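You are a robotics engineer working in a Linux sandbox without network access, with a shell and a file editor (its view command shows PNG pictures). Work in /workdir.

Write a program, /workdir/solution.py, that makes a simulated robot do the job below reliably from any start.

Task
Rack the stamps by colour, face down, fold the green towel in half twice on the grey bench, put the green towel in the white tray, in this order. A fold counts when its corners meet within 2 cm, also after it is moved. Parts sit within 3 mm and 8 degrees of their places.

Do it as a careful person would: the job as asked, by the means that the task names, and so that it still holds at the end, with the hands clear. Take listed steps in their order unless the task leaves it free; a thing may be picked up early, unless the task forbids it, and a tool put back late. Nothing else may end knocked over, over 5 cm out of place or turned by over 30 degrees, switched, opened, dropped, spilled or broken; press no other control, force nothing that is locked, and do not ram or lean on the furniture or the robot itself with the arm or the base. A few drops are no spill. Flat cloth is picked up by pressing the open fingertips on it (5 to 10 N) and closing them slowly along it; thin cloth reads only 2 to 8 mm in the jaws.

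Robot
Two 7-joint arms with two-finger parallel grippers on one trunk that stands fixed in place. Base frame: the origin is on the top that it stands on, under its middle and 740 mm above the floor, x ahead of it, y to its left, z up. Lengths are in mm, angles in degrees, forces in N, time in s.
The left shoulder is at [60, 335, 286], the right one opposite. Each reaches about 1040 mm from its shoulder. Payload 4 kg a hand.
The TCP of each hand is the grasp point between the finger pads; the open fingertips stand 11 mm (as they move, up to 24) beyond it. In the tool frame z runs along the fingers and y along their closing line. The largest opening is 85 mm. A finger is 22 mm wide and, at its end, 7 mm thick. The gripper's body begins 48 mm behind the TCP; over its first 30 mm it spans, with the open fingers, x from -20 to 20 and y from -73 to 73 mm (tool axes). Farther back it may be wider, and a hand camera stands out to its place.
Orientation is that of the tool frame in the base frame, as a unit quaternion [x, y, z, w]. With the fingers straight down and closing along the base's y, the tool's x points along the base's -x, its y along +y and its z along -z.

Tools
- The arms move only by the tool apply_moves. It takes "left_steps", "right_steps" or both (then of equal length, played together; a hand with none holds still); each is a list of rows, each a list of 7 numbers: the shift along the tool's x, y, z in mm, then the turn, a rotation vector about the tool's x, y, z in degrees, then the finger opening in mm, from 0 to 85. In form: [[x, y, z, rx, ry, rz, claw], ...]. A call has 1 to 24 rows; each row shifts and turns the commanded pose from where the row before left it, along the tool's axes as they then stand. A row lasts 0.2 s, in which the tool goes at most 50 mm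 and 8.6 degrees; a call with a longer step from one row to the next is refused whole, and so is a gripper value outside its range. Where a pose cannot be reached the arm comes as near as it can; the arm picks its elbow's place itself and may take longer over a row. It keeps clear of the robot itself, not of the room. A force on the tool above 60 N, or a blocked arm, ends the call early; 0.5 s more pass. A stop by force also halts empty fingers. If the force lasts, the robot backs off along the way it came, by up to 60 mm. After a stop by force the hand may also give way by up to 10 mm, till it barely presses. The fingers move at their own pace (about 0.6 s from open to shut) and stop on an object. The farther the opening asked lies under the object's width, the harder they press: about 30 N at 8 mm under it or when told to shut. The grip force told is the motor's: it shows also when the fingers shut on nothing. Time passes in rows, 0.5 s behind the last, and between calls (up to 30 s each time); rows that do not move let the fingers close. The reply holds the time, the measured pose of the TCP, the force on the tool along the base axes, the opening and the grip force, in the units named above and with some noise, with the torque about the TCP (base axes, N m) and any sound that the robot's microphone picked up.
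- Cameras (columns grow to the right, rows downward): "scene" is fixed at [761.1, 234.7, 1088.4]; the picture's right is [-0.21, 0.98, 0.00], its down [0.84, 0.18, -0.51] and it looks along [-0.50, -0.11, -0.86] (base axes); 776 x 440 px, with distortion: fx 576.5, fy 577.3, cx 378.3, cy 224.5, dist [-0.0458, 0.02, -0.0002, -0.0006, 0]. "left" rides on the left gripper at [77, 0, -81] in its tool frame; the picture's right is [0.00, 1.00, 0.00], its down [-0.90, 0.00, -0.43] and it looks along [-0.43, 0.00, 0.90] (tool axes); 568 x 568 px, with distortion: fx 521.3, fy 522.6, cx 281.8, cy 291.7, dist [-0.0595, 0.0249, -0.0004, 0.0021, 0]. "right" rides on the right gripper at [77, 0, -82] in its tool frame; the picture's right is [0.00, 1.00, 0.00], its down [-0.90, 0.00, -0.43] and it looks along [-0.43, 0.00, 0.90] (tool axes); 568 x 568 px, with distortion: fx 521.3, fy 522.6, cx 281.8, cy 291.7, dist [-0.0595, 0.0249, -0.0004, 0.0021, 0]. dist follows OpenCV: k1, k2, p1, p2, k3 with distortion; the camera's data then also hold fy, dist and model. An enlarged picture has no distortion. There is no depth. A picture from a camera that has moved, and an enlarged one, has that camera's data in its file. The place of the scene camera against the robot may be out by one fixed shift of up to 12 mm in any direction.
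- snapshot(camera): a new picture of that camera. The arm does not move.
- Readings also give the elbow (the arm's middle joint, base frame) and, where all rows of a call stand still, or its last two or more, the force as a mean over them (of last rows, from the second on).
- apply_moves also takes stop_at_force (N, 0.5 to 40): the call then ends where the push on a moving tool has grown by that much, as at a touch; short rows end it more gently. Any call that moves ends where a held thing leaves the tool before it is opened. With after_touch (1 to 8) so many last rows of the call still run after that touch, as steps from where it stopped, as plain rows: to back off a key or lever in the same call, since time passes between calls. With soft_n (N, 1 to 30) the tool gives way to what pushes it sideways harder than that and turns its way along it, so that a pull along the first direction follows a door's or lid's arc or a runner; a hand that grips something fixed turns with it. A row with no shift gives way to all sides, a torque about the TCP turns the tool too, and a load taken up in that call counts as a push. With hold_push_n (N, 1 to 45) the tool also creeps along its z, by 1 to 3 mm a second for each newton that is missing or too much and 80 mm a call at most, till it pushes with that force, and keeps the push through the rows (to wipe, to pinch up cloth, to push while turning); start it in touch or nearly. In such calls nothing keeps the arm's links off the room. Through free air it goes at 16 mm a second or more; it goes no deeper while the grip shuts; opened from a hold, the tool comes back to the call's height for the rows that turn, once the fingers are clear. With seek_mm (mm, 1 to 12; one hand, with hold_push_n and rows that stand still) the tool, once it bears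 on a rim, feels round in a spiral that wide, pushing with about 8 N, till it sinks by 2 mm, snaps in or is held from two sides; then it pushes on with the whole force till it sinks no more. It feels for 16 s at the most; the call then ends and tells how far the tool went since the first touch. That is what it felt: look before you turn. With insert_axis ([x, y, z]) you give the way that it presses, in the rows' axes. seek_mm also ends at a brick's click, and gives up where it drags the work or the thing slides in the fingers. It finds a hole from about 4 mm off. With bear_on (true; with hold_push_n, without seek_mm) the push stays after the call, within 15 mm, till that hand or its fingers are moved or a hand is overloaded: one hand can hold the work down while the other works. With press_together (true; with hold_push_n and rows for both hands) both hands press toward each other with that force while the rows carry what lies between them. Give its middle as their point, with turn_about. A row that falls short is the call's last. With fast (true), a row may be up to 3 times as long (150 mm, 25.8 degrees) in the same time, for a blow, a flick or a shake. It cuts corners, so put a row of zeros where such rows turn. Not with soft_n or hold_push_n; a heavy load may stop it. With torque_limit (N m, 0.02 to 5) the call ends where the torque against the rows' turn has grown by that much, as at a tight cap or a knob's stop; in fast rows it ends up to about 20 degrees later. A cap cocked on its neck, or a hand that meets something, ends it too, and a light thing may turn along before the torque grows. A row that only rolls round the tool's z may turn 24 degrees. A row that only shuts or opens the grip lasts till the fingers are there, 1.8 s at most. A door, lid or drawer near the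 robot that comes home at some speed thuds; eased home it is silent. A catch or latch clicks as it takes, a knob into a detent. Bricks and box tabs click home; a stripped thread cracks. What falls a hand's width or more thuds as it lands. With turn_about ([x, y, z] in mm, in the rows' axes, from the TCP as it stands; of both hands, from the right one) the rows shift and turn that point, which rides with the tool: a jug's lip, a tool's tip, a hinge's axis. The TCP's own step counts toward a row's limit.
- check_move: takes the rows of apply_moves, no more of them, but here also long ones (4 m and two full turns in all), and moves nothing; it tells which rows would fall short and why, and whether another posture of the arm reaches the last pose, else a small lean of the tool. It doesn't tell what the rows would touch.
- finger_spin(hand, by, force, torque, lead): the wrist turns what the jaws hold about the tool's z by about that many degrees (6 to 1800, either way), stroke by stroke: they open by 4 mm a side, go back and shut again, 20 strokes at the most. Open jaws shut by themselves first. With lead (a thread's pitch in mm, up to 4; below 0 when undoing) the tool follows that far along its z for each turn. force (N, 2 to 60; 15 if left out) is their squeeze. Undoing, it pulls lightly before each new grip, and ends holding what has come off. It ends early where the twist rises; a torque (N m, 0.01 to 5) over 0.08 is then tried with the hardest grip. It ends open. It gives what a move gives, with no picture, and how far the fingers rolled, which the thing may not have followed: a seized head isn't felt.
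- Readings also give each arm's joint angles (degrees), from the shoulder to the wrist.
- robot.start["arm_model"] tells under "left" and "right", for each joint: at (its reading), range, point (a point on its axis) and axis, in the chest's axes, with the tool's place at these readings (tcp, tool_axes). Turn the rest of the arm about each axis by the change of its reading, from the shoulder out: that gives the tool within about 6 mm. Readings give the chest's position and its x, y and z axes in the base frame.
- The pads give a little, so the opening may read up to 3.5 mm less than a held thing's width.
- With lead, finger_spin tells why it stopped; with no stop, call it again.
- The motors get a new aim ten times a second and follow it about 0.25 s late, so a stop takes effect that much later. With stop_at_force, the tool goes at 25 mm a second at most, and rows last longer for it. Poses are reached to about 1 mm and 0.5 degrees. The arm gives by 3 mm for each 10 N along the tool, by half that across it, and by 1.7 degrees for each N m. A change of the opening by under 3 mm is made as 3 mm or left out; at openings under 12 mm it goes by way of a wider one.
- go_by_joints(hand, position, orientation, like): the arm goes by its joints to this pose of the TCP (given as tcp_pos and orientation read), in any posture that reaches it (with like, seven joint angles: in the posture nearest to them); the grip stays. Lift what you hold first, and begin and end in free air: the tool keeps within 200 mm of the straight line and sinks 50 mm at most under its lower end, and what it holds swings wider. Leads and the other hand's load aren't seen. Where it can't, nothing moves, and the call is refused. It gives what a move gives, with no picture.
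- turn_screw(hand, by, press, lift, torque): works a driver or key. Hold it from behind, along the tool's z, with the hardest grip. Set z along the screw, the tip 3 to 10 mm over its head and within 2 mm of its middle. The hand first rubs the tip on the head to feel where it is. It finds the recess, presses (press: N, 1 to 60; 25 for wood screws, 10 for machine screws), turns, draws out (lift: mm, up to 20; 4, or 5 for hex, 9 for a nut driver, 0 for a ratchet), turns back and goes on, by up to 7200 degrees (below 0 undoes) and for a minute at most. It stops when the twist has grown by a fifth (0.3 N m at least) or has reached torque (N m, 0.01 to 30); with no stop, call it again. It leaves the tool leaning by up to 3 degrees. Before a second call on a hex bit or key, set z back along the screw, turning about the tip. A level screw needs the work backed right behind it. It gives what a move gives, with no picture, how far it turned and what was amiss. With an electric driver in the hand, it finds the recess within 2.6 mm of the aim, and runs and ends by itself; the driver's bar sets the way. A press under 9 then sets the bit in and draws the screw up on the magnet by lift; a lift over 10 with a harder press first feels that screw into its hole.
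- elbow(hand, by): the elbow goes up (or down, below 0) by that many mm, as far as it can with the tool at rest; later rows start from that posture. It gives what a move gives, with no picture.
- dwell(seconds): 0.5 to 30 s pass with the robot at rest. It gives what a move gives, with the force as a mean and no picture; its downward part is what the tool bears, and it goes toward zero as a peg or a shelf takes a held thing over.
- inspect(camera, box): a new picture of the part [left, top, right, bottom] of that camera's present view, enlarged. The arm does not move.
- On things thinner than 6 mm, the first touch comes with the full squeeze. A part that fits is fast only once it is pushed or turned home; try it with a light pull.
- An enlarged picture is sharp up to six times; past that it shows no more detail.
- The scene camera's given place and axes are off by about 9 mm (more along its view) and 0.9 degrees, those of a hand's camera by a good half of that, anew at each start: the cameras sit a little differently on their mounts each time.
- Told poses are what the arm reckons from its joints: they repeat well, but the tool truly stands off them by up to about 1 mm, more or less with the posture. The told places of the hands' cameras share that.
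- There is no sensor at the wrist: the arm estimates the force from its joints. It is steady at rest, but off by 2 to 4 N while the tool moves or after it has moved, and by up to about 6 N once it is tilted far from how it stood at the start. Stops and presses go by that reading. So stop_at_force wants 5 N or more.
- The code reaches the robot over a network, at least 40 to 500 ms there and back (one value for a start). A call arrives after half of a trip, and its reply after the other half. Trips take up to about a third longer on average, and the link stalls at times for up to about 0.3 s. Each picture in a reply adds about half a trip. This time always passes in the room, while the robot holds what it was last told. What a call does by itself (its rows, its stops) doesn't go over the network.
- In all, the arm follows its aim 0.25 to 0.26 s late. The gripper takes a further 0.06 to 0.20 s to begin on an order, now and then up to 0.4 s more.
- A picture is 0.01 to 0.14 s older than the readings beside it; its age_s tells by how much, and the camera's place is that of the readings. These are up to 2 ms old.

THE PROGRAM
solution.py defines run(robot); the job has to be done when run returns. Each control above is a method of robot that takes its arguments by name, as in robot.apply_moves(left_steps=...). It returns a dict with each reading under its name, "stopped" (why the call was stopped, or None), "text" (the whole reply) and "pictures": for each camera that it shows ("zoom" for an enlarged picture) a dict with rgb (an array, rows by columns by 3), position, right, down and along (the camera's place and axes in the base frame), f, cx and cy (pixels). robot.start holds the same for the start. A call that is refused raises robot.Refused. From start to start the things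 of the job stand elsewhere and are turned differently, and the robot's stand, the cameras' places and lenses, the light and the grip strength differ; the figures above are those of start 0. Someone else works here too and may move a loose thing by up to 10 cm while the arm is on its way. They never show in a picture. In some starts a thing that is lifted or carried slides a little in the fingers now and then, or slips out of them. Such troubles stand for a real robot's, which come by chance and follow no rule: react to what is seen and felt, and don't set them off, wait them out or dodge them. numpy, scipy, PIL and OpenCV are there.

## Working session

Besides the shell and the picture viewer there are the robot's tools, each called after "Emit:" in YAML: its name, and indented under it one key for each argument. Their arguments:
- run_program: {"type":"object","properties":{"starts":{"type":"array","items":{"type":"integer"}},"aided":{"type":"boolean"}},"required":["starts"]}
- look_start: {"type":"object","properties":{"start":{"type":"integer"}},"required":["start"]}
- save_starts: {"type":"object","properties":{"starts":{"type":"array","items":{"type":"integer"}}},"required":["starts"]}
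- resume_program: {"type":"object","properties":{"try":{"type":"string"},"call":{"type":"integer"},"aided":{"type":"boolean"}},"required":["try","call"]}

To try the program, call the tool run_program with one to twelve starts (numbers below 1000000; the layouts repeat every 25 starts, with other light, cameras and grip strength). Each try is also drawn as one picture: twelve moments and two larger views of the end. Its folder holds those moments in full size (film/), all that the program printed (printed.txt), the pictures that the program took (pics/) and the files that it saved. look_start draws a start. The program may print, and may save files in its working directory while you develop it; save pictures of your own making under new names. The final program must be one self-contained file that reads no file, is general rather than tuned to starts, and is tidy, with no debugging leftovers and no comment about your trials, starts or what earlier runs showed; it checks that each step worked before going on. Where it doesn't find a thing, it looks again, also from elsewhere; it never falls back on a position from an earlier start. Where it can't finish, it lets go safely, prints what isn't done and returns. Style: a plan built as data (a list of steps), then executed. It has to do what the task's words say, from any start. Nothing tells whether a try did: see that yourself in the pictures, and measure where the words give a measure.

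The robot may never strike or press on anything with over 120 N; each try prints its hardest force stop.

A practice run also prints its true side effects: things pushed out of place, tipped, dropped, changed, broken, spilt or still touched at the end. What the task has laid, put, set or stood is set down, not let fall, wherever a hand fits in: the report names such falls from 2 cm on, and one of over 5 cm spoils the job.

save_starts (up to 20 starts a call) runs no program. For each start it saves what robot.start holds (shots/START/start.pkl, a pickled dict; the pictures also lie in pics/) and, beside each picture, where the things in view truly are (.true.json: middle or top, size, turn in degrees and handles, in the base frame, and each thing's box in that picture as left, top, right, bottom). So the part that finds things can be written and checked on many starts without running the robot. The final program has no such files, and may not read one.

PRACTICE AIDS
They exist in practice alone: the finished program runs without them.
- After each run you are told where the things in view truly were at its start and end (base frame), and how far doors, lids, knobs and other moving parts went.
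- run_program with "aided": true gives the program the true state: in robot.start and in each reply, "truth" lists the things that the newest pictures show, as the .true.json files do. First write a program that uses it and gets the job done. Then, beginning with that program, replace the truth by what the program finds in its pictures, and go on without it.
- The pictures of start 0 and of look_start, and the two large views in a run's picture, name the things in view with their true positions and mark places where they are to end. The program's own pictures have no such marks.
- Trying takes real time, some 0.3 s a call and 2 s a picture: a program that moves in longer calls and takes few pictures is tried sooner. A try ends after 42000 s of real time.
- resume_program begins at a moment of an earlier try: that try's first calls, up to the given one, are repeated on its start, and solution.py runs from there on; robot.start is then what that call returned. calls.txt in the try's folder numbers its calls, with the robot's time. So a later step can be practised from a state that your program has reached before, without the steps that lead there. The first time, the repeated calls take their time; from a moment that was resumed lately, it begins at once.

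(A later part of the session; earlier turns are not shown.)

```bash
cd /workdir && cat src/05_motion.py src/40_towelvision.py
```

```text
# ---------------------------------------------------------------- arms

def attitude(yaw, pitch=0.0, roll=0.0):
    """Fingers down, leaning by pitch so that the wrist lies towards yaw; the camera is opposite."""
    return Rotation.from_euler("ZYX", [yaw, pitch, roll], degrees=True) * FINGERS_DOWN


def angles_of(rotation):
    """A hand's yaw, and its leans about the base's x and y."""
    return (rotation * FINGERS_DOWN.inv()).as_euler("zxy", degrees=True)


def tips_at(place, yaw, lean=(0.0, 0.0), opening=0.0):
    """The pose with the middle of the fingertips at a place; the wrist leans towards x and y by lean."""
    rotation = Rotation.from_euler("YX", [lean[0], -lean[1]], degrees=True) * attitude(yaw)
    return Pose(np.asarray(place, float) - rotation.apply(UP * tip_reach(opening)), rotation)


def looking_at(point, distance, yaw, pitch=CAMERA_LEAN, roll=0.0):
    """The pose from which the hand's camera has the point in the middle of its picture."""
    rotation = attitude(yaw, pitch, roll)
    sight = np.array([-np.sin(np.radians(CAMERA_LEAN)), 0, np.cos(np.radians(CAMERA_LEAN))])
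    return Pose(np.asarray(point, float) - rotation.apply(CAMERA_AT + distance * sight), rotation)


def raised(pose, height):
    return Pose(pose.position + height * UP, pose.rotation)


def turned(rotation, degrees):
    return Rotation.from_rotvec(degrees * UP, degrees=True) * rotation


def wrist_of(pose):
    return pose.position - pose.rotation.apply(WRIST * UP)


def posture(hand, pose):
    """The joint angles that reach a pose with the elbow up."""
    wrist = wrist_of(pose) - SHOULDER[hand]
    bend = np.arccos(np.clip((wrist @ wrist - UPPER_ARM ** 2 - FOREARM ** 2) / (2 * UPPER_ARM * FOREARM), -1, 1))
    lean = (np.arctan2(length(wrist[:2]), wrist[2])
            - np.arctan2(FOREARM * np.sin(bend), UPPER_ARM + FOREARM * np.cos(bend)))
    forearm = Rotation.from_euler("ZY", [np.radians(heading(wrist)), lean + bend])
    rest = (forearm.inv() * pose.rotation * Rotation.from_rotvec(np.pi * UP)).as_euler("ZYZ", degrees=True)
    if abs(rest[0]) > 100:
        rest = [wrapped(rest[0] + 180), -rest[1], wrapped(rest[2] + 180)]
    side = SIDE[hand]
    return np.array([-side * heading(wrist), np.degrees(lean), 0.0, np.degrees(bend),
                     side * rest[0], rest[1], side * rest[2]])


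def ease(hand, pose):
    """How many degrees a pose leaves before a joint's end or an awkward posture."""
    q = posture(hand, pose)
    return min(q[1], q[3] - 20, 143 - q[3], 100 - abs(q[4]), q[5] - 8, 115 - q[5], 165 - abs(q[6]))


def turn_between(hand, start, goal, last_joint=None):
    """The change of yaw and leans between two poses, the way round that the last joint allows."""
    turn = wrapped(angles_of(goal.rotation) - angles_of(start.rotation))
    before, after = posture(hand, start), posture(hand, goal)
    if last_joint is not None:
        before[6] = last_joint + wrapped(before[6] - last_joint)
    expected = -SIDE[hand] * (after - before)[[0, 6]].sum()
    turn[0] += 360 * round((expected - turn[0]) / 360)
    return turn


def between(start, goal, turn, part):
    return Pose(start.position + part * (goal.position - start.position),
                Rotation.from_euler("zxy", angles_of(start.rotation) + part * turn, degrees=True) * FINGERS_DOWN)


def roomy(hand, pose):
    """The pose, moved away from the shoulder where the upper arm would stand upright and the elbow swing."""
    q = posture(hand, pose)
    return Pose(pose.position + 6 * max(0, 12 - q[1]) * towards(-SIDE[hand] * q[0]), pose.rotation)


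def tip_reach(opening):
    """How far the fingertips stand beyond the TCP: they advance as they shut."""
    return float(np.interp(opening, [0, 20, 40, 60, 85], [24.0, 23.6, 22.0, 18.5, 11.0]))


def hand_spheres(opening):
    """Spheres (x, y, z, radius in the tool frame) that fill the fingers, and the rest of the hand."""
    tip, half = tip_reach(opening), opening / 2
    fingers = [(x, side * (half + r), tip - back, r) for side in (-1, 1) for x in (-7, 0, 7)
               for back, r in ((3.5, 3.5), (12, 4.5), (22, 5.5), (32, 7))]
    rest = [(0, side * y, z, r) for side in (-1, 1)
            for y, z, r in ((half + 14, tip - 50, 16), (half / 2 + 34, -60, 22))]
    rest += [(0, 0, -80, 36), (0, 0, -120, 42), (84, 0, -94, 24), (-50, 0, -100, 24), (0, 0, -WRIST, 66)]
    rest += [(60, y, -165, 26) for y in (-30, 0, 30)] + [(0, 0, z, 46) for z in (-170, -215, -260)]
    return np.array(fingers, float), np.array(rest, float)


def fixed_posts(hand):
    """The pole and the other arm's base, as upright cylinders (x, y, radius, height)."""
    x, y = SHOULDER[hand][:2]
    return [(0, 0, 62, 170), (0, 0, 25, 1500), (x, -y, 48, 230), (x, -y, 64, 760)]


def clearance(pose, opening, posts):
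    """The least gap between the hand and the wall or upright cylinders."""
    posts, gaps = np.array(posts, float), []
    for spheres, spare in zip(hand_spheres(opening), (0, 4)):
        points = pose.position + pose.rotation.apply(spheres[:, :3])
        beside = length(points[:, None, :2] - posts[:, :2]) - posts[:, 2]
        above = points[:, None, 2] - posts[:, 3]
        apart = np.where((beside > 0) & (above > 0), np.hypot(beside, above), np.maximum(beside, above))
        apart = np.minimum(apart.min(1), points[:, 1] - BENCH_LOW[1])
        gaps.append((apart - spheres[:, 3]).min() - spare)
    return min(gaps)


def hand_gap(pose, other):
    """The least gap between the bodies of two hands."""
    spheres = hand_spheres(WIDE / 2)[1]
    first, second = (each.position + each.rotation.apply(spheres[:, :3]) for each in (pose, other))
    return (length(first[:, None] - second) - spheres[:, 3, None] - spheres[:, 3]).min()


class Arms:
    """Moves the hands through poses given in the base frame, and takes the pictures."""

    def __init__(self, robot):
        self.robot = robot
        self.reading = robot.start
        self.grip = {hand: WIDE for hand in HANDS}
        self.mount = {camera: np.zeros(6) for camera in (*HANDS, "scene")}
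        self.grey = {}
        self.posts = []

    def pose(self, hand):
        return Pose(np.array(self.reading[hand + "_tcp_pos"], float),
                    Rotation.from_quat(self.reading[hand + "_orientation"]))

    def tips(self, hand):
        pose = self.pose(hand)
        return pose.position + pose.rotation.apply(UP * tip_reach(self.opening(hand)))

    def opening(self, hand):
        return self.reading[hand + "_grip_width"]

    def force(self, hand):
        return np.array(self.reading[hand + "_wrist_force"], float)

    def shifted(self, hand, shift):
        pose = self.pose(hand)
        return Pose(pose.position + shift, pose.rotation)

    def pause(self):
        """Lets the arms come to rest, and reads them again."""
        self.reading = self.robot.dwell(seconds=0.5)

    def look(self, camera):
        self.pause()
        fingers = (self.pose(camera), self.opening(camera)) if camera in HANDS else None
        return View(self.robot.snapshot(camera=camera)["pictures"][camera], self.mount[camera], fingers)

    def look_closely(self, point, reach):
        """The scene camera's enlarged picture of the bench round a point."""
        scene = self.look("scene")
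        self.grey["scene"] = bench_grey(scene)
        rim = np.clip(scene.pixels(circle_points(point, [reach])[:, 0]), 0, scene.rgb.shape[1::-1]).astype(int)
        return View(self.robot.inspect(camera="scene", box=np.r_[rim.min(0), rim.max(0)].tolist())["pictures"]["zoom"])

    def follow(self, paths, grips=None, **options):
        """Plays one pose (and opening) a row for each hand given; tells why it stopped, if it did.

        Beside the wall the calls are short, and the right elbow is brought back whenever it drifts out."""
        rows = {}
        for hand, path in paths.items():
            openings = np.broadcast_to((grips or {}).get(hand, self.grip[hand]), len(path))
            rows[hand] = [np.r_[a.rotation.inv().apply(b.position - a.position),
                                (a.rotation.inv() * b.rotation).as_rotvec(degrees=True), opening].tolist()
                          for a, b, opening in zip([self.pose(hand), *path], path, openings)]
            self.grip[hand] = float(openings[-1])
        by_wall = not options and any(wrist_of(pose)[1] < BENCH_LOW[1] + 345 for pose in paths.get("right", ()))
        batch = 6 if by_wall else 24
        for first in range(0, len(next(iter(rows.values()))), batch):
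            if "right" in rows and self.reading["right_elbow"][1] < BENCH_LOW[1] + 110:
                self.reading = self.robot.elbow(hand="right", by=150)
                log("elbow off wall", self.reading["right_elbow"])
            steps = {hand + "_steps": rows[hand][first:first + batch] for hand in rows}
            self.reading = self.robot.apply_moves(**steps, **options)
            if self.reading["stopped"]:
                break
        return self.reading["stopped"]

    def turn_to(self, hand, goal):
        return turn_between(hand, self.pose(hand), goal, self.reading[hand + "_joint angles"][6])

    def push(self, goals, step=40.0, grips=None, **options):
        """Goes straight from goal to goal (a pose or a list of them for each hand), at most step mm a row.

        grips gives one opening for a hand, or one for each goal. Tells why it stopped, if it did."""
        ways = {hand: [goal] if isinstance(goal, Pose) else list(goal) for hand, goal in goals.items()}
        paths, counts = {hand: [] for hand in ways}, []
        for ends in zip(*ways.values()):
            legs = [(path[-1], end, turn_between(hand, path[-1], end)) if path
                    else (self.pose(hand), end, self.turn_to(hand, end))
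                    for (hand, path), end in zip(paths.items(), ends)]
            counts.append(1 + int(max(max(length(b.position - a.position) / step, length(turn) / 6.5)
                                      for a, b, turn in legs)))
            for path, leg in zip(paths.values(), legs):
                path += [between(*leg, part) for part in np.linspace(0, 1, counts[-1] + 1)[1:]]
        openings = {hand: np.repeat(np.broadcast_to(grip, len(counts)), counts) for hand, grip in (grips or {}).items()}
        watch(self, paths)  #dev
        return self.follow(paths, openings, **options)

    def move(self, goals, step=40.0, grips=None):
        """Goes straight to the goals through free air."""
        stopped = self.push(goals, step, grips)
        if stopped:
            raise Trouble(stopped)
        for hand, goal in goals.items():
            goal = goal if isinstance(goal, Pose) else goal[-1]
            if self.miss(hand, goal) > 15:
                log(self.pose(hand).position, self.reading[hand + "_joint angles"], self.reading["text"].split("chest axes")[1][60:])
                raise Trouble(f"the {hand} hand did not get to {goal.position.round()}")

    def raise_elbow(self, hand):
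        """Brings an elbow that has drifted sideways back to the top."""
        if abs(self.reading[hand + "_joint angles"][2]) > 35:
            self.reading = self.robot.elbow(hand=hand, by=150)
            log("elbow", hand, self.reading[hand + "_joint angles"][:3])

    def travel(self, hand, goal, opening=WIDE, step=45.0):
        """Goes to a pose over the things on the bench; next to the wall or a post, the hand turns out in the open."""
        self.raise_elbow(hand)
        start, turn = self.pose(hand), self.turn_to(hand, goal)
        way = [roomy(hand, between(start, goal, turn, part)) for part in (0.25, 0.5, 0.75)] + [goal]
        gaps = [clearance(between(start, goal, turn, part), opening, fixed_posts(hand))
                for part in np.linspace(0, 1, 20)]
        if min(gaps) < min(25, gaps[0] - 1, gaps[-1] - 1):
            middle = np.clip((start.position + goal.position) / 2, (280, -180, 0), (450, 330, 0))
            middle[2] = max(start.position[2], goal.position[2]) + 10
            way = [roomy(hand, Pose(middle, pose.rotation)) for pose in (start, *way)] + [goal]
        stopped = self.push({hand: way}, step, {hand: opening})
        if stopped:
            raise Trouble(stopped)
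        if self.miss(hand, goal) > 15:
            log("travel fell short", hand, goal.position, self.reading[hand + "_joint angles"])
            self.push({hand: self.shifted(hand, 80 * UP)})
            self.swing(hand, raised(goal, 80))
            self.move({hand: goal})

    def look_down(self, hand, point, distance):
        """A picture of a point from above, from the easy pose that takes the least turning."""
        def merit(pose):
            room = min(ease(hand, pose), clearance(pose, WIDE, fixed_posts(hand)) / 2, 15)
            return room - abs(self.turn_to(hand, pose)[0]) / 50 + length(angles_of(pose.rotation)[1:]) / 5

        poses = [looking_at(point, distance, yaw, pitch) for yaw in range(0, 360, 15) for pitch in (CAMERA_LEAN, 12)]
        self.travel(hand, max(poses, key=merit))
        return self.look(hand)

    def miss(self, hand, goal):
        """How far a hand stands from a pose, in mm or degrees."""
        pose = self.pose(hand)
        return max(length(pose.position - goal.position), np.degrees((pose.rotation.inv() * goal.rotation).magnitude()))

    def settle(self, hand, goal):
        """Goes to a pose close by and corrects what the motors leave over."""
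        for _ in range(4):
            self.pause()
            if self.miss(hand, goal) < 0.5:
                break
            self.move({hand: goal}, 10)

    def set_grip(self, grips, rows=1):
        """Changes the openings evenly over so many rows, with the hands at rest."""
        ramps = {hand: np.linspace(min(self.opening(hand), WIDE), grips[hand], rows + 1)[1:].clip(0, WIDE)
                 for hand in grips}
        self.follow({hand: [self.pose(hand)] * rows for hand in grips}, ramps)

    def swing(self, hand, goal):
        """Goes to a pose high in free air by the joints, ending with the elbow up."""
        self.reading = self.robot.go_by_joints(
            hand=hand, position=goal.position.tolist(), orientation=goal.rotation.as_quat().tolist(),
            like=posture(hand, goal).tolist())
        if self.reading["stopped"]:
            raise Trouble(self.reading["stopped"])

    def rest(self, hand):
        """Takes an empty hand up and out of the other's way, and sets its elbow right if it has wandered."""
        goal = tips_at(RESTING_PLACE[hand], 135 * SIDE[hand])
        if self.miss(hand, goal) > 15:
            height = self.tips(hand)[2]
            if height < 95:
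                self.move({hand: self.shifted(hand, (110 - height) * UP)}, 25, {hand: max(self.grip[hand], 30)})
            self.travel(hand, goal)
        if np.abs(posture(hand, goal) - self.reading[hand + "_joint angles"]).max() > 60:
            log("re-swing", hand, self.reading[hand + "_joint angles"])
            self.swing(hand, goal)
# ---------------------------------------------------------------- finding the towel, the tray and the bench's edge

CLOTH_LEVEL = 2.0
GREEN = 0.065

# A point where the towel's outline sticks out, the angle that the cloth fills there, and the way into it.
Tip = namedtuple("Tip", "place angle inward")


def greenness(view, grey):
    """For each pixel, how far green outweighs both red and blue, against the bench's grey."""
    logs = np.log((cv2.GaussianBlur(view.rgb, (0, 0), 1.0) / grey * np.mean(grey)) + 4).astype(np.float32)
    return logs[..., 1] - np.maximum(logs[..., 0], logs[..., 2])


class Shape:
    """The outline of the towel on the bench, as one or more pictures from above show it."""

    def __init__(self, views, grey, level=CLOTH_LEVEL):
        self.grid = Grid((-150, BENCH_LOW[1]), BENCH_HIGH + (130, 0), level, 1.0)
        seen, bare = np.zeros((2, *self.grid.shape), bool)
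        self.shade = np.zeros(self.grid.shape)
        for view in views:
            sees = view.sees(self.grid.points)
            self.shade[~seen] = np.log(view.sample(self.grid.points).sum(2) + 10)[~seen]
            seen |= sees
            bare |= sees & (view.sample(self.grid.points, greenness(view, grey)) < GREEN)
        green = ndimage.binary_closing(seen & ~bare, iterations=2)
        labels, _ = ndimage.label(ndimage.binary_opening(green))
        sizes = np.bincount(labels.ravel(), minlength=2)[1:]
        self.mask = ndimage.binary_fill_holes(labels == 1 + sizes.argmax())
        self.points = self.grid.points[self.mask] * (1, 1, 0)
        self.area = len(self.points) * self.grid.cell ** 2
        rim = self.mask & ~ndimage.binary_erosion(self.mask)
        hidden = ndimage.binary_dilation(~seen, iterations=3)
        self.outline = self.grid.points[rim & ~hidden] * (1, 1, 0)
        self.cut = self.grid.points[rim & hidden] * (1, 1, 0)

    def around(self, place, radius):
        """The angle that the cloth fills round a place, and the way into the middle of that cloth."""
        offsets = self.points - at_height(place, 0)
        near = offsets[length(offsets) < radius]
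        return 360 * len(near) * self.grid.cell ** 2 / (np.pi * radius ** 2), unit(near.sum(0))

    def tips(self, radius=30):
        size = 2 * int(radius / self.grid.cell) + 1
        disc = cv2.getStructuringElement(cv2.MORPH_ELLIPSE, (size, size)).astype(np.float32)
        free = (1 - cv2.filter2D(self.mask.astype(np.float32), -1, disc / disc.sum())) * self.mask
        places = [at_height(self.grid.points[at], 0) for at in peaks(free, 0.6, size * 0.7)]
        return [Tip(place, *self.around(place, radius)) for place in places
                if length(self.cut - place).min(initial=99) > 15]

    def flaws(self, place):
        """How unlike a flat, square corner the cloth round a tip is."""
        angles, ways = zip(*(self.around(place, radius) for radius in (25, 45, 70)))
        inner = ndimage.binary_erosion(self.mask & (length(self.grid.points - place) < 60), iterations=6)
        rumples = ndimage.gaussian_gradient_magnitude(self.shade, 1.5)[inner]
        return (np.abs(np.subtract(angles, 95)).mean() + 50 * length(ways[0] - ways[-1])
                + 500 * np.percentile(np.r_[rumples, 0.2], 95))

    def hem_strength(self, place, courses):
        """How plainly a hem runs across other cloth, from a corner along one of the courses."""
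        inner = ndimage.binary_erosion(self.mask, iterations=7)
        best = 0.0
        for course in courses:
            along, aside = np.meshgrid(np.arange(10, 260.0), np.arange(-9, 10.0), indexing="ij")
            points = place + along[..., None] * towards(course) + aside[..., None] * towards(course + 90)
            at = np.moveaxis(self.grid.index(points), -1, 0)
            line = ndimage.gaussian_filter(ndimage.map_coordinates(self.shade, at, order=1), (8, 1), order=(0, 2))
            crossing = ndimage.map_coordinates(inner, at, order=0).all(1)
            best = max(best, line[crossing, 3:-3][:90].max(1).sum())
        return best

    def crookedness(self, right, left):
        """How far the outline strays from a straight hem between two points, which has the cloth behind it."""
        ahead = np.cross(unit(left - right), UP)
        points = np.linspace(right, left, 30)[2:-2, None] + np.arange(-29.5, 30)[:, None] * ahead
        cloth = ndimage.map_coordinates(self.mask, np.moveaxis(self.grid.index(points), -1, 0), order=0)
        return np.abs(cloth.sum(1) - 30).max()

    def corner(self, outward, near=None):
        """Where the cloth (or the part of it near a place) sticks out farthest in a direction."""
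        points = self.points if near is None else self.points[length(self.points - at_height(near, 0)) < 80]
        if not len(points):
            raise Trouble("a corner of the towel is not where it should be")
        out = points @ unit(outward)
        return points[out > out.max() - 2].mean(0) + 2 * unit(outward)

    def on_hem(self, corner, ahead):
        """A corner, moved ahead as far as the hem beside it reaches: the corner itself may droop or be rolled."""
        offsets = self.points - corner
        return corner + ahead * (offsets[np.abs(offsets @ np.cross(UP, ahead)) < 40] @ ahead).max()

    def front_corner(self, side, near):
        return self.on_hem(self.corner(AHEAD + side * LEFT, near), AHEAD)

    def is_folded(self, crease, size):
        """Whether the layers meet: then they fill a rectangle of a size, along and across the crease."""
        aside = np.cross(UP, crease)
        corners = np.array([[self.corner(end * crease + side * aside) for side in (1, -1)] for end in (1, -1)])
        width, depths = length(corners[1, 0] - corners[1, 1]), length(corners[0] - corners[1])
        log("fold is", width - size[0], depths - size[1], round(100 * self.area / size.prod()))
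        return abs(width - size[0]) < 16 and np.abs(depths - size[1]).max() < 12 and self.area > 0.93 * size.prod()


def find_front_edge(view):
    """How far ahead the bench ends: the strongest step in colour that runs straight across the picture."""
    grid = Grid(view.origin - (110, 60, 0), view.origin + (130, 60, 0), 0, 0.5)
    step = ndimage.gaussian_filter(np.log(view.sample(grid.points) + 10), (1.5, 3, 0), order=(1, 0, 0))
    strength = np.median(length(step) * view.sees(grid.points), axis=1)
    return grid.points[strength.argmax(), 0, 0]


def find_tray(view):
    """The middle of the tray on the bench's left part and the heading of its long sides, from its bright rim."""
    grid = Grid((-30, 220), BENCH_HIGH + 60, TRAY_HEIGHT, 2.0)
    rim = cv2.morphologyEx(np.log(view.sample(grid.points).min(2) + 10), cv2.MORPH_TOPHAT, np.ones((7, 7)))
    rim = cv2.GaussianBlur(cv2.dilate(np.minimum(rim, 0.2) * view.sees(grid.points), np.ones((3, 3))), (0, 0), 1.0)
    stops = np.array([[1, 1], [1, 0], [1, -1], [0, -1], [-1, -1], [-1, 0], [-1, 1], [0, 1]]) * (TRAY_SIZE / 2 - 2)
    reach, best, found = int(length(stops[0]) / grid.cell) + 2, 0.035, None
    for turn in range(-90, 90, 2):
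        ends = np.round(reach + stops @ [towards(turn)[1::-1], towards(turn + 90)[1::-1]] / grid.cell).astype(int)
        pieces = [cv2.line(np.zeros((2 * reach + 1,) * 2, np.float32), *ends[[k - 1, k]].tolist(), 1) for k in range(8)]
        fits = [cv2.filter2D(rim, -1, piece / piece.sum(), borderType=cv2.BORDER_CONSTANT) for piece in pieces]
        score = 1 / np.mean(1 / np.maximum(fits, 0.01), 0)
        if score.max() > best:
            best, found = score.max(), (at_height(grid.place(np.unravel_index(score.argmax(), grid.shape)), 0), turn)
    return found
```

```bash
cd /workdir && cat dbg.py exp.py x1.py once.py resume.py mk.sh lv.sh k1.py ed.py final.py; nproc; free -g; df -h .
```

```text
# ---- development only
import pickle as _pickle, time as _time
np.set_printoptions(precision=2, suppress=True, linewidth=220)
class Spy:
    cur = None
    def __init__(s, robot):
        s._r = robot; s.start = robot.start; s.Refused = robot.Refused; s.n = 0; s.shots = []; s.last = robot.start; s.truth = robot.start.get('truth'); Spy.cur = s; s.tag = ''; s.t0 = _time.time()
        s.logf = open('log.txt', 'w')
    def __getattr__(s, name):
        f = getattr(s._r, name)
        def call(**kw):
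            r = f(**kw); s.n += 1
            if 'left_tcp_pos' in r: s.last = r
            if 'right_elbow' in r and r['right_elbow'][1] < -345 and name != 'dwell': log('  [wall]', r['right_elbow'], r['right_tcp_pos'])
            if r.get('stopped'): log('  [stop]', r['stopped'][:110])
            for k in r:
                if 'sound' in k or 'hear' in k: log('  [sound]', k, r[k])
            for c, p in (r.get('pictures') or {}).items():
                s.truth = r.get('truth')
                s.shots.append(dict(n=s.n, cam=kw.get('camera', c), kind=c, tag=s.tag, pic=p, truth=r.get('truth'), last={k: v for k, v in s.last.items() if k not in ('pictures', 'text', 'truth')}))
            return r
        return call
    def save(s, **extra):
        _pickle.dump(dict(shots=s.shots, **extra), open('shots.pkl', 'wb')); s.logf.flush()
def log(*a):
    s = Spy.cur
    if s is None: print(*a); return
    print(f"[{s.n} {s.last.get('t')}s {_time.time()-s.t0:.0f}]", *[str(x).replace('array', '').replace('np.float64', '').replace('\n', '') for x in a], file=s.logf, flush=True)
def thing(name):
    return next((t for t in (Spy.cur.truth or []) if t['name'].startswith(name)), None)
def watch(arms, paths):
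    for h, path in paths.items():
        e = [ease(h, p) for p in path]; k = int(np.argmin(e)); q = arms.reading[h + "_joint angles"]
        if e[k] < 2: log("  [ease]", h, k, len(e), path[k].position.round(), posture(h, path[k]).round())
        if abs(q[2]) > 75 or q[1] < 0: log("  [joints]", h, q)
def towel():
    t = thing("green towel"); return t and "T" + str(np.array(t["own_corners"]).astype(int).tolist()).replace(" ", "")
def peek(arms, half=230, at=None):
    r = arms.robot; v = View(r.start0["pictures"]["scene"]) if "start0" in vars(r) else None
    if v is None: r.start0 = r.snapshot(camera="scene"); v = View(r.start0["pictures"]["scene"])
    P = np.array(at if at is not None else arms.tips("left") * (1, 1, 0.5) - (0, 50, 0), float); u = v.pixels(P); k = v.focal[0] * half / length(P - v.origin); H, W = v.rgb.shape[:2]
    r.inspect(camera="scene", box=[int(max(0, u[0] - k)), int(max(0, u[1] - k)), int(min(W, u[0] + k)), int(min(H, u[1] + k))]); return towel()
MARKS = []
def owners(plan):
    o = {type(s.action.__self__).__name__: s.action.__self__ for s in plan if hasattr(s.action, "__self__")}; o["Arms"] = o["StampWork"].arms; return o
def mark(at, plan):
    log("STEP", at, plan[at].aim); Spy.cur.tag = at
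    MARKS.append((Spy.cur.n, at, _pickle.dumps({k: {a: b for a, b in vars(o).items() if a not in ("arms", "robot", "reading", "hold")} for k, o in owners(plan).items()})))
    if at > globals().get("LAST", 99) or sum(m[1] == 5 for m in MARKS) > globals().get("CYCLES", 99): raise KeyboardInterrupt
def side_pose(target, hand="left", dist=480):
    best = None; sight = np.array([-np.sin(np.radians(CAMERA_LEAN)), 0, np.cos(np.radians(CAMERA_LEAN))])
    for az in (30, 45, 60, 75, 90):
        for el in (15, 30):
            for roll in (0, 90, 180, 270):
                r = attitude(az * SIDE[hand], 90 - el + CAMERA_LEAN) * Rotation.from_rotvec(sight * roll, degrees=True)
                p = Pose(np.array(target, float) - r.apply(CAMERA_AT + dist * sight), r); e = min(ease(hand, p), 10) - el / 10
                if best is None or e > best[0]: best = (e, p, az, el, roll)
    return best
def run(robot):
    import traceback
    robot = Spy(robot); arms = Arms(robot); plan = make_plan(arms); at = 0
    if "RESUME" in globals():
        robot.n, at, state = RESUME; arms.reading = robot.dwell(seconds=0.5)
        for k, d in _pickle.loads(state).items(): vars(owners(plan)[k]).update(d)
    try:
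        if "prepare" in globals(): prepare(robot, arms, plan)
        if "ONCE" in globals(): plan = [s._replace(tries=1) if k > 4 else s for k, s in enumerate(plan)]
        for step in execute(plan, (Trouble, robot.Refused, ValueError, IndexError), at)[:1]: log("NOT DONE", step.aim)
    except KeyboardInterrupt: log("CUT")
    except Exception: log("CRASH", traceback.format_exc()[-700:])
    finally: robot.save(mount=arms.mount, grey=arms.grey, marks=MARKS)
CYCLES = 5
ONCE = 1
# resume.py RUN STEP [k]: builds solution.py to go on from the k-th (default first) beginning of STEP in RUN
import sys,pickle,subprocess
d=pickle.load(open(f'/workdir/runs/{sys.argv[1]}/shots.pkl','rb')); m=[x for x in d['marks'] if x[1]==int(sys.argv[2])][int(sys.argv[3]) if len(sys.argv)>3 else 0]
open('/workdir/_state.py','w').write(f'RESUME = {m!r}\n'); import os; subprocess.run(['/workdir/mk.sh','_state.py '+os.environ.get('X','')+' exp.py']); print('call',m[0])
#!/bin/bash
# development build: sources + spy + experiment
cd /workdir; (for f in src/[0-9]*.py dbg.py ${1:-exp.py}; do cat $f; echo; echo; done) > solution.py; python3 -m py_compile solution.py
#!/bin/bash
# lv.sh RUNPREFIX pattern [width]: terse log lines
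for f in /workdir/runs/$1*/log.txt; do echo "== ${f:14:12}"; grep -E "\] +($2|TROUBLE|CRASH|NOT DONE)" $f | sed -E 's/np.int64//g; s/[()]//g; s/ +/ /g; s/([0-9]{2})\.[0-9]*/\1/g; s/([0-9]\.[0-9])[0-9]+/\1/g; s/^\[([0-9]+) [^]]*\]/\1/; s/ ?, 0\. ?\]/]/g; s/\[ /[/g; s/ ,/,/g; s/, /,/g'"; s/'left': //; s/'right': //" | cut -c1-${3:-170}; done
exec(open('/workdir/load.py').read())
edge=450
def chk(hand,poses,name):
    out=[]
    for a,b in zip(poses,poses[1:]):
        t=turn_between(hand,a,b); ps=[between(a,b,t,p) for p in np.linspace(0,1,9)]; e=[ease(hand,p) for p in ps]; k=np.argmin(e)
        out.append(f"e{min(e):.0f} c{min(clearance(p,0,fixed_posts(hand)) for p in ps):.0f} t{t[0]:.0f}"+(str(posture(hand,ps[k]).round()) if min(e)<6 else ''))
    print(name,hand,' | '.join(out))
for hand in HANDS:
    side=SIDE[hand]; x,y,top=edge-145,90-60*side,DIAGONAL-15
    for tw in (0,20*side):
        pose=lambda place,yaw,a,o:tips_at(place,yaw*side+tw,(a,o*side))
        chk(hand,[pose((x+30,y,top),180,0,25),pose((edge+40,y,top),180,-15,25),pose((edge+40,y,top-110),180,-10,20),pose((140,y,340),180,35,5),pose((180,y+140*side,290),135,35,0),pose((x,85+360*side,130),90,18,-8)],'trail')
    P=lambda x,z,l:tips_at((x,70+side*131,z),90*side,(l,0))
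    chk(hand,[P(400,390,15),P(480,390,0),P(480,310,0),P(330,230,15),P(250,245,25),P(170,245,35),P(175,165,25),P(275,95,0),P(300,65,20),P(328,30,38),P(340,16,45),P(375,16,45),P(375,126,45)],'lay')
    chk(hand,[tips_at(np.array([260+35*p,70+10*p,z])+side*122*towards(90+90*p),90*side+90*p) for p,z in ((0,100),(0,0),(.3,0),(.6,0),(1,0),(1,100))],'turn')
def sub(p, old, new):
    p = '/workdir/src/' + p if '/' not in p else p; s = open(p).read(); assert s.count(old) == 1, (s.count(old), old[:60]); open(p, 'w').write(s.replace(old, new))
def between(p, a, b, new):
    p = '/workdir/src/' + p if '/' not in p else p; s = open(p).read(); assert s.count(a) == 1, (s.count(a), a); i = s.index(a); j = s.index(b, i + len(a)) if b else len(s); open(p, 'w').write(s[:i] + new + s[j:])
M, V, SV, S, TV, T, P = '05_motion.py', '10_vision.py', '20_stampvision.py', '30_stamps.py', '40_towelvision.py', '50_towel.py', '90_plan.py'
# builds the final solution.py: sources without the development lines
import glob,ast,re
out=[]
for f in sorted(glob.glob('/workdir/src/[0-9]*.py')):
    out.append('\n'.join(l for l in open(f).read().rstrip('\n').split('\n') if not l.strip().startswith('log(') and not l.rstrip().endswith('#dev')))
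s='\n\n\n'.join(out)+'\n'; tree=ast.parse(s); open('/workdir/solution.py','w').write(s)
L=s.split('\n'); print(len(L),'lines')
for i,l in enumerate(L):
    if len(l)>120: print('long',i+1,len(l),l.strip()[:70])
words=re.findall(r'\w+',s)
import builtins,collections
c=collections.Counter(words); stored=set(dir(builtins)); loaded=set()
for n in ast.walk(tree):
    if isinstance(n,(ast.FunctionDef,ast.ClassDef)): stored.add(n.name)
    if isinstance(n,ast.arg): stored.add(n.arg)
    if isinstance(n,ast.alias): stored.add(n.asname or n.name)
    if isinstance(n,ast.Name): (loaded if isinstance(n.ctx,ast.Load) else stored).add(n.id)
print('undefined',loaded-stored); print('unused',[w for w in stored-set(dir(builtins)) if c[w]==1])
2
               total        used        free      shared  buff/cache   available
Mem:               3           0           3           0           0           3
Swap:              0           0           0
Filesystem      Size  Used Avail Use% Mounted on
/dev/vda        252G  3.5G   78G   5% /
```

```bash
cd /workdir && diff src_good7/50_towel.py src/50_towel.py | grep '^<' | cut -c1-170; cat load.py pics2.py | head -70
```

```text
<         """How well and with what turn a hand can close across a tip, if may be with its camera on the cloth's side."""
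<         for twist, skew, pitch in itertools.product((0, -180), (0, -25, 25, -45, 45), (0, -10, 10, -20, 20)):
<             yaw = heading(tip.inward) + 180 + twist + skew
<             choices.append((room - beyond + twist / 90 - abs(skew) / 15 - abs(pitch) / 5, twist, yaw, pitch))
<         """Presses the open fingertips on a tip of the towel and closes them; where no fold rises, it takes more."""
<         arms = self.arms
<             _, self.twist[hand], yaw, pitch = self.plan_pinch(hand, tip)
<             log("  level", (rotation.inv() * arms.pose(hand).rotation).as_rotvec(degrees=True), arms.force(hand), arms.reading[hand + "_torque"])
<             log("  shut", (rotation.inv() * arms.pose(hand).rotation).as_rotvec(degrees=True), arms.force(hand), arms.tips(hand) - spot, arms.opening(hand))
<                 return
<     def trail(self):
<         """Hangs the towel from the right hand and trails it along the bench; gives the tip that comes last."""
<         arms = self.arms
<         x, yaw = self.edge - 145, self.yaw("right")
<         self.place = np.array([x, -40, 0])
<         position, rotation = arms.pose("right")
<         arms.move({"right": Pose(np.array([x + 20, position[1] / 2 + 90, 220]), rotation)})
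<         arms.move({"right": tips_at((x, 300, DIAGONAL - 20), yaw, (0, -45))}, 30)
<         self.check_hold("right")
<         arms.move({"right": [tips_at((x, 110, 370), yaw, (10, -20)), tips_at((x, -210, 70), yaw, (12, 5)),
<                              tips_at((x, -275, 25), yaw, (10, 8))]}, 25)
<         shape, held = Shape([arms.look_down("left", (x, 90, 0), 380)], arms.grey["left"]), arms.tips("right")
<         tail = max(shape.tips(), key=lambda tip: length(tip.place - held) - tip.angle / 2, default=None)
<         """The left hand takes the trailing corner. If that is not the opposite one, the right hand changes to it."""
<             tail = self.trail()
<             if length(tail.place - self.arms.tips("right")) > TOWEL_LENGTH - 5:
<                 return self.pinch("left", tail)
<             self.release(["right"], -15 * LEFT)
<             self.arms.rest("left")
<             self.pinch("right", tail)
<         self.pinch(taker, tip)
<         self.twist = {hand: self.twist[hand] + 20 * SIDE[hand] for hand in HANDS}
<     def spread(self):
<         """Hangs the towel from a short side and draws it over the bench's edge, so that the other one lies flat.
<         Held by its faces, as it is after the first time, it hangs lower than from pinches and is drawn farther."""
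<         span, edge = self.span(), self.edge
<         drawn = [(250, 225, 25), (150, 230, 30)] if self.spreads[-1] else [(250, 175, 25), (170, 175, 30)]
<         for step, stations in ((30, [(edge - 50, HANG_HEIGHT + 5, 15)]),
<                                (25, [(edge + 30, HANG_HEIGHT + 5, 0), (edge + 30, HANG_HEIGHT - 75, 0),
<                                      (330, 230, 15), *drawn, (210, 90, 15), (275, 20, 0)])):
<             self.carry(span, [((x, 55, z), 0, lean) for x, z, lean in stations], step)
<             log("spread", peek(self.arms, 280, (380, 55, 150)))
<         self.place = np.array([edge - 130, 55, 0])
<     def slide(self, corners, goal):
<         """Slides the towel by its front corners, with the fingertips pressed on it, till their middle is at a goal."""
<         arms, opening, behind = self.arms, 16, 27 + max(goal[0] - self.edge, OVERHANG)
<         middle, side = (corners["left"] + corners["right"]) / 2, corners["left"] - corners["right"]
<             turn = (1 - part) * (heading(side) - 90)
<                      + SIDE[hand] * (length(side) / 2 - 25) * towards(turn + 90))
<             self.slide(corners, (self.edge + overhang, y))
<     def find_side(self):
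<         """Notes the corners of the short side that faces the bench's edge, and whether that side lies smooth."""
<         self.arms.rest("left")
<         shape = self.survey("right", 430)
< 
<         right, left = (shape.corner(-tip.inward, tip.place) for tip in pair)
<             self.slide(self.front, (self.edge - 55, 45))
<         self.take_faces(self.slide_out(30, OVERHANG if self.smooth else OVERHANG + 3))
<         self.carry(self.span(), [((350, y, 240), 0, 20), self.quarter_turn()[0]], 30)
< 
<     def quarter_turn(self):
<         """The stations by which the hanging towel turns from facing the bench's edge to standing across it."""
<         x = self.edge - 3 - self.size[0] / 2
<         return [((340, 70, HANG_HEIGHT), 0, (20, -5), (15, 0)), ((x + 15, 100, HANG_HEIGHT), -30, (12, 0), (10, 0)),
<                 ((x + 10, 135, HANG_HEIGHT), -60, (6, 0), (3, -5)), ((x, 170, HANG_HEIGHT), -90, (5, 0), (0, -20))]
<     def find_ends(self, turn):
<         """Notes the corners that lie ahead of the hands, whose line is turned so far from the bench's edge.
< 
<         Tells whether both lie out flat."""
<         ahead, aside, sharp = towards(180 + turn), towards(90 + turn), []
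<             self.ends[hand] = shape.corner(ahead + SIDE[hand] * aside, self.arms.tips(hand) + 90 * ahead)
<         """Lays the lower half of the hanging towel down along the bench's edge."""
<         span, (*turning, across) = self.span(), self.quarter_turn()
<         x = across[0][0]
<         self.carry(span, turning, 30)
<         for _ in range(3):
<             self.carry(span, [across, ((x, -30, 290), -90, (0, 0), (0, 10)), ((x, -95, 175), -90, (0, 0), (0, 15)),
<                                   ((x, 0, 115), -90, (0, -14), (3, -14))])
<             if not self.find_ends(-90):
<                 raise Trouble("a corner of the towel is rolled up")
<             hem = self.ends["left"] - self.ends["right"]
<             if abs(length(hem) - self.size[0]) < 10 and abs(heading(hem)) < 7:
<                 return
<         raise Trouble("the towel does not lie down straight")
< 
<     def hang_up(self):
<         """Lifts the towel again and turns it back, so that it can be spread and taken by its other end."""
<         if self.spreads[-1] >= 5 or not all(map(self.holds, HANDS)):
<             return self.let_go()
<         turn = heading(self.arms.tips("left") - self.arms.tips("right")) - 90
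<         self.carry(self.span(), [station for station in self.quarter_turn()[::-1] if station[1] > turn - 10], 25)
<     def lay_onto(self, span, stations, drift):
<         """Lays the held corners on the lying ones, allowing for their drift as the leaving fingers stroke them down.
<         middle, ahead, turn = (left + right) / 2, np.cross(UP, unit(left - right)), heading(left - right) - 90
<         self.release(HANDS, 42 * ahead, 20, -2.5)
<         """Brings the held side back onto the other, on a shallow slope that keeps the upper layer drawn."""
<         descent = [(95, 115, 0)] + [(short, z, (0, 0), (0, 5)) for short, z in ((36, 58), (9, 20), (0, 9))]
<         self.lay_onto(self.span(), descent, (3, 19))
<         self.find_ends(0)
<         self.lay_onto(span, descent, (-26, -1))
import glob,pickle,sys,time,json
for f in sorted(glob.glob('/workdir/src/[0-9]*.py')): exec(compile(open(f).read(),f,'exec'))
np.set_printoptions(precision=2,suppress=True,linewidth=200)
exec(open('/workdir/dbg.py').read())
from PIL import Image, ImageDraw
def shots(run):
    d=pickle.load(open(run if run.endswith('.pkl') else f'/workdir/runs/{run}/shots.pkl','rb')); out=[]
    for s in d['shots']:
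        c=s['cam']; L=s['last']; f=(Pose(np.array(L[c+'_tcp_pos'],float),Rotation.from_quat(L[c+'_orientation'])),L[c+'_grip_width']) if c in HANDS else None
        v=View(s['pic'],d['mount'][c],f); v.cam=c; v.n=s['n']; v.tag=s['tag']; v.last=L; v.truth={t['name']:t for t in s['truth'] or []}; out.append(v)
    return d,out
def draw_shape(sh,views,low,high,marks=(),marks2=(),cell=1.0):
    g=Grid(low,high,3,cell); im=np.zeros(g.shape+(3,))
    for v in views[::-1]: m=v.sees(g.points); im[m]=v.sample(g.points)[m]
    im=Image.fromarray(im.clip(0,255).astype('uint8')); d=ImageDraw.Draw(im)
    for P,c in ((sh.outline,(255,255,0)),(sh.cut,(255,0,255))):
        for p in g.index(P): d.point((p[1],p[0]),fill=c)
    for M,c in ((marks,(255,0,0)),(marks2,(0,0,255))):
        for p in M: i=g.index(p); d.ellipse([i[1]-3,i[0]-3,i[1]+3,i[0]+3],outline=c,width=2)
    return im
def tile(ims,cols,out='/workdir/view/a.png'):
    w=max(i.width for i in ims); h=max(i.height for i in ims); M=Image.new('RGB',(cols*w,h*((len(ims)+cols-1)//cols)))
    for k,i in enumerate(ims): M.paste(i,((k%cols)*w,(k//cols)*h))
    M.save(out)
import re
def events(run):
    step=None; out=[]
    for l in open(f'/workdir/runs/{run}/log.txt'):
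        m=re.search(r'STEP (\d+)',l)
        if m: step=int(m.group(1))
        m=re.match(r'\[(\d+) [^]]*\] (slid|ends|fold|in tray|hem) .*?T(\[\[.*\]\])',l)
        if m: out.append(dict(n=int(m.group(1)),step=step,kind=m.group(2),T=np.array(json.loads(m.group(3)),float),c=dict(zip(HANDS,[np.array(re.findall(r'-?[\d.]+',x),float) for x in re.findall(r'\(\[([^\]]*)\]\)',l)[:2]]))))
    return out
# pics2.py cols size RUN:n,n,n RUN:n,n ...: tile of chosen pictures
exec(open('/workdir/load.py').read())
a=sys.argv; s=int(a[2]); ims=[]
for spec in a[3:]:
    r,ns=spec.split(':'); d,vs=shots(r if '_' in r else r.replace('/','_start'))
    for n in ns.split(','):
        lo,hi=(n.split('-')*2)[:2]
        for v in vs:
            if int(lo)<=v.n<=int(hi) and v.rgb.shape[:2]!=(440,776):
                im=Image.fromarray(v.rgb.astype('uint8')); im.thumbnail((s,s)) if max(im.size)>s else None; ImageDraw.Draw(im).text((4,4),f'{r[-3:]} {v.n}',fill=(255,0,0)); ims.append(im)
tile(ims,int(a[1]))
```

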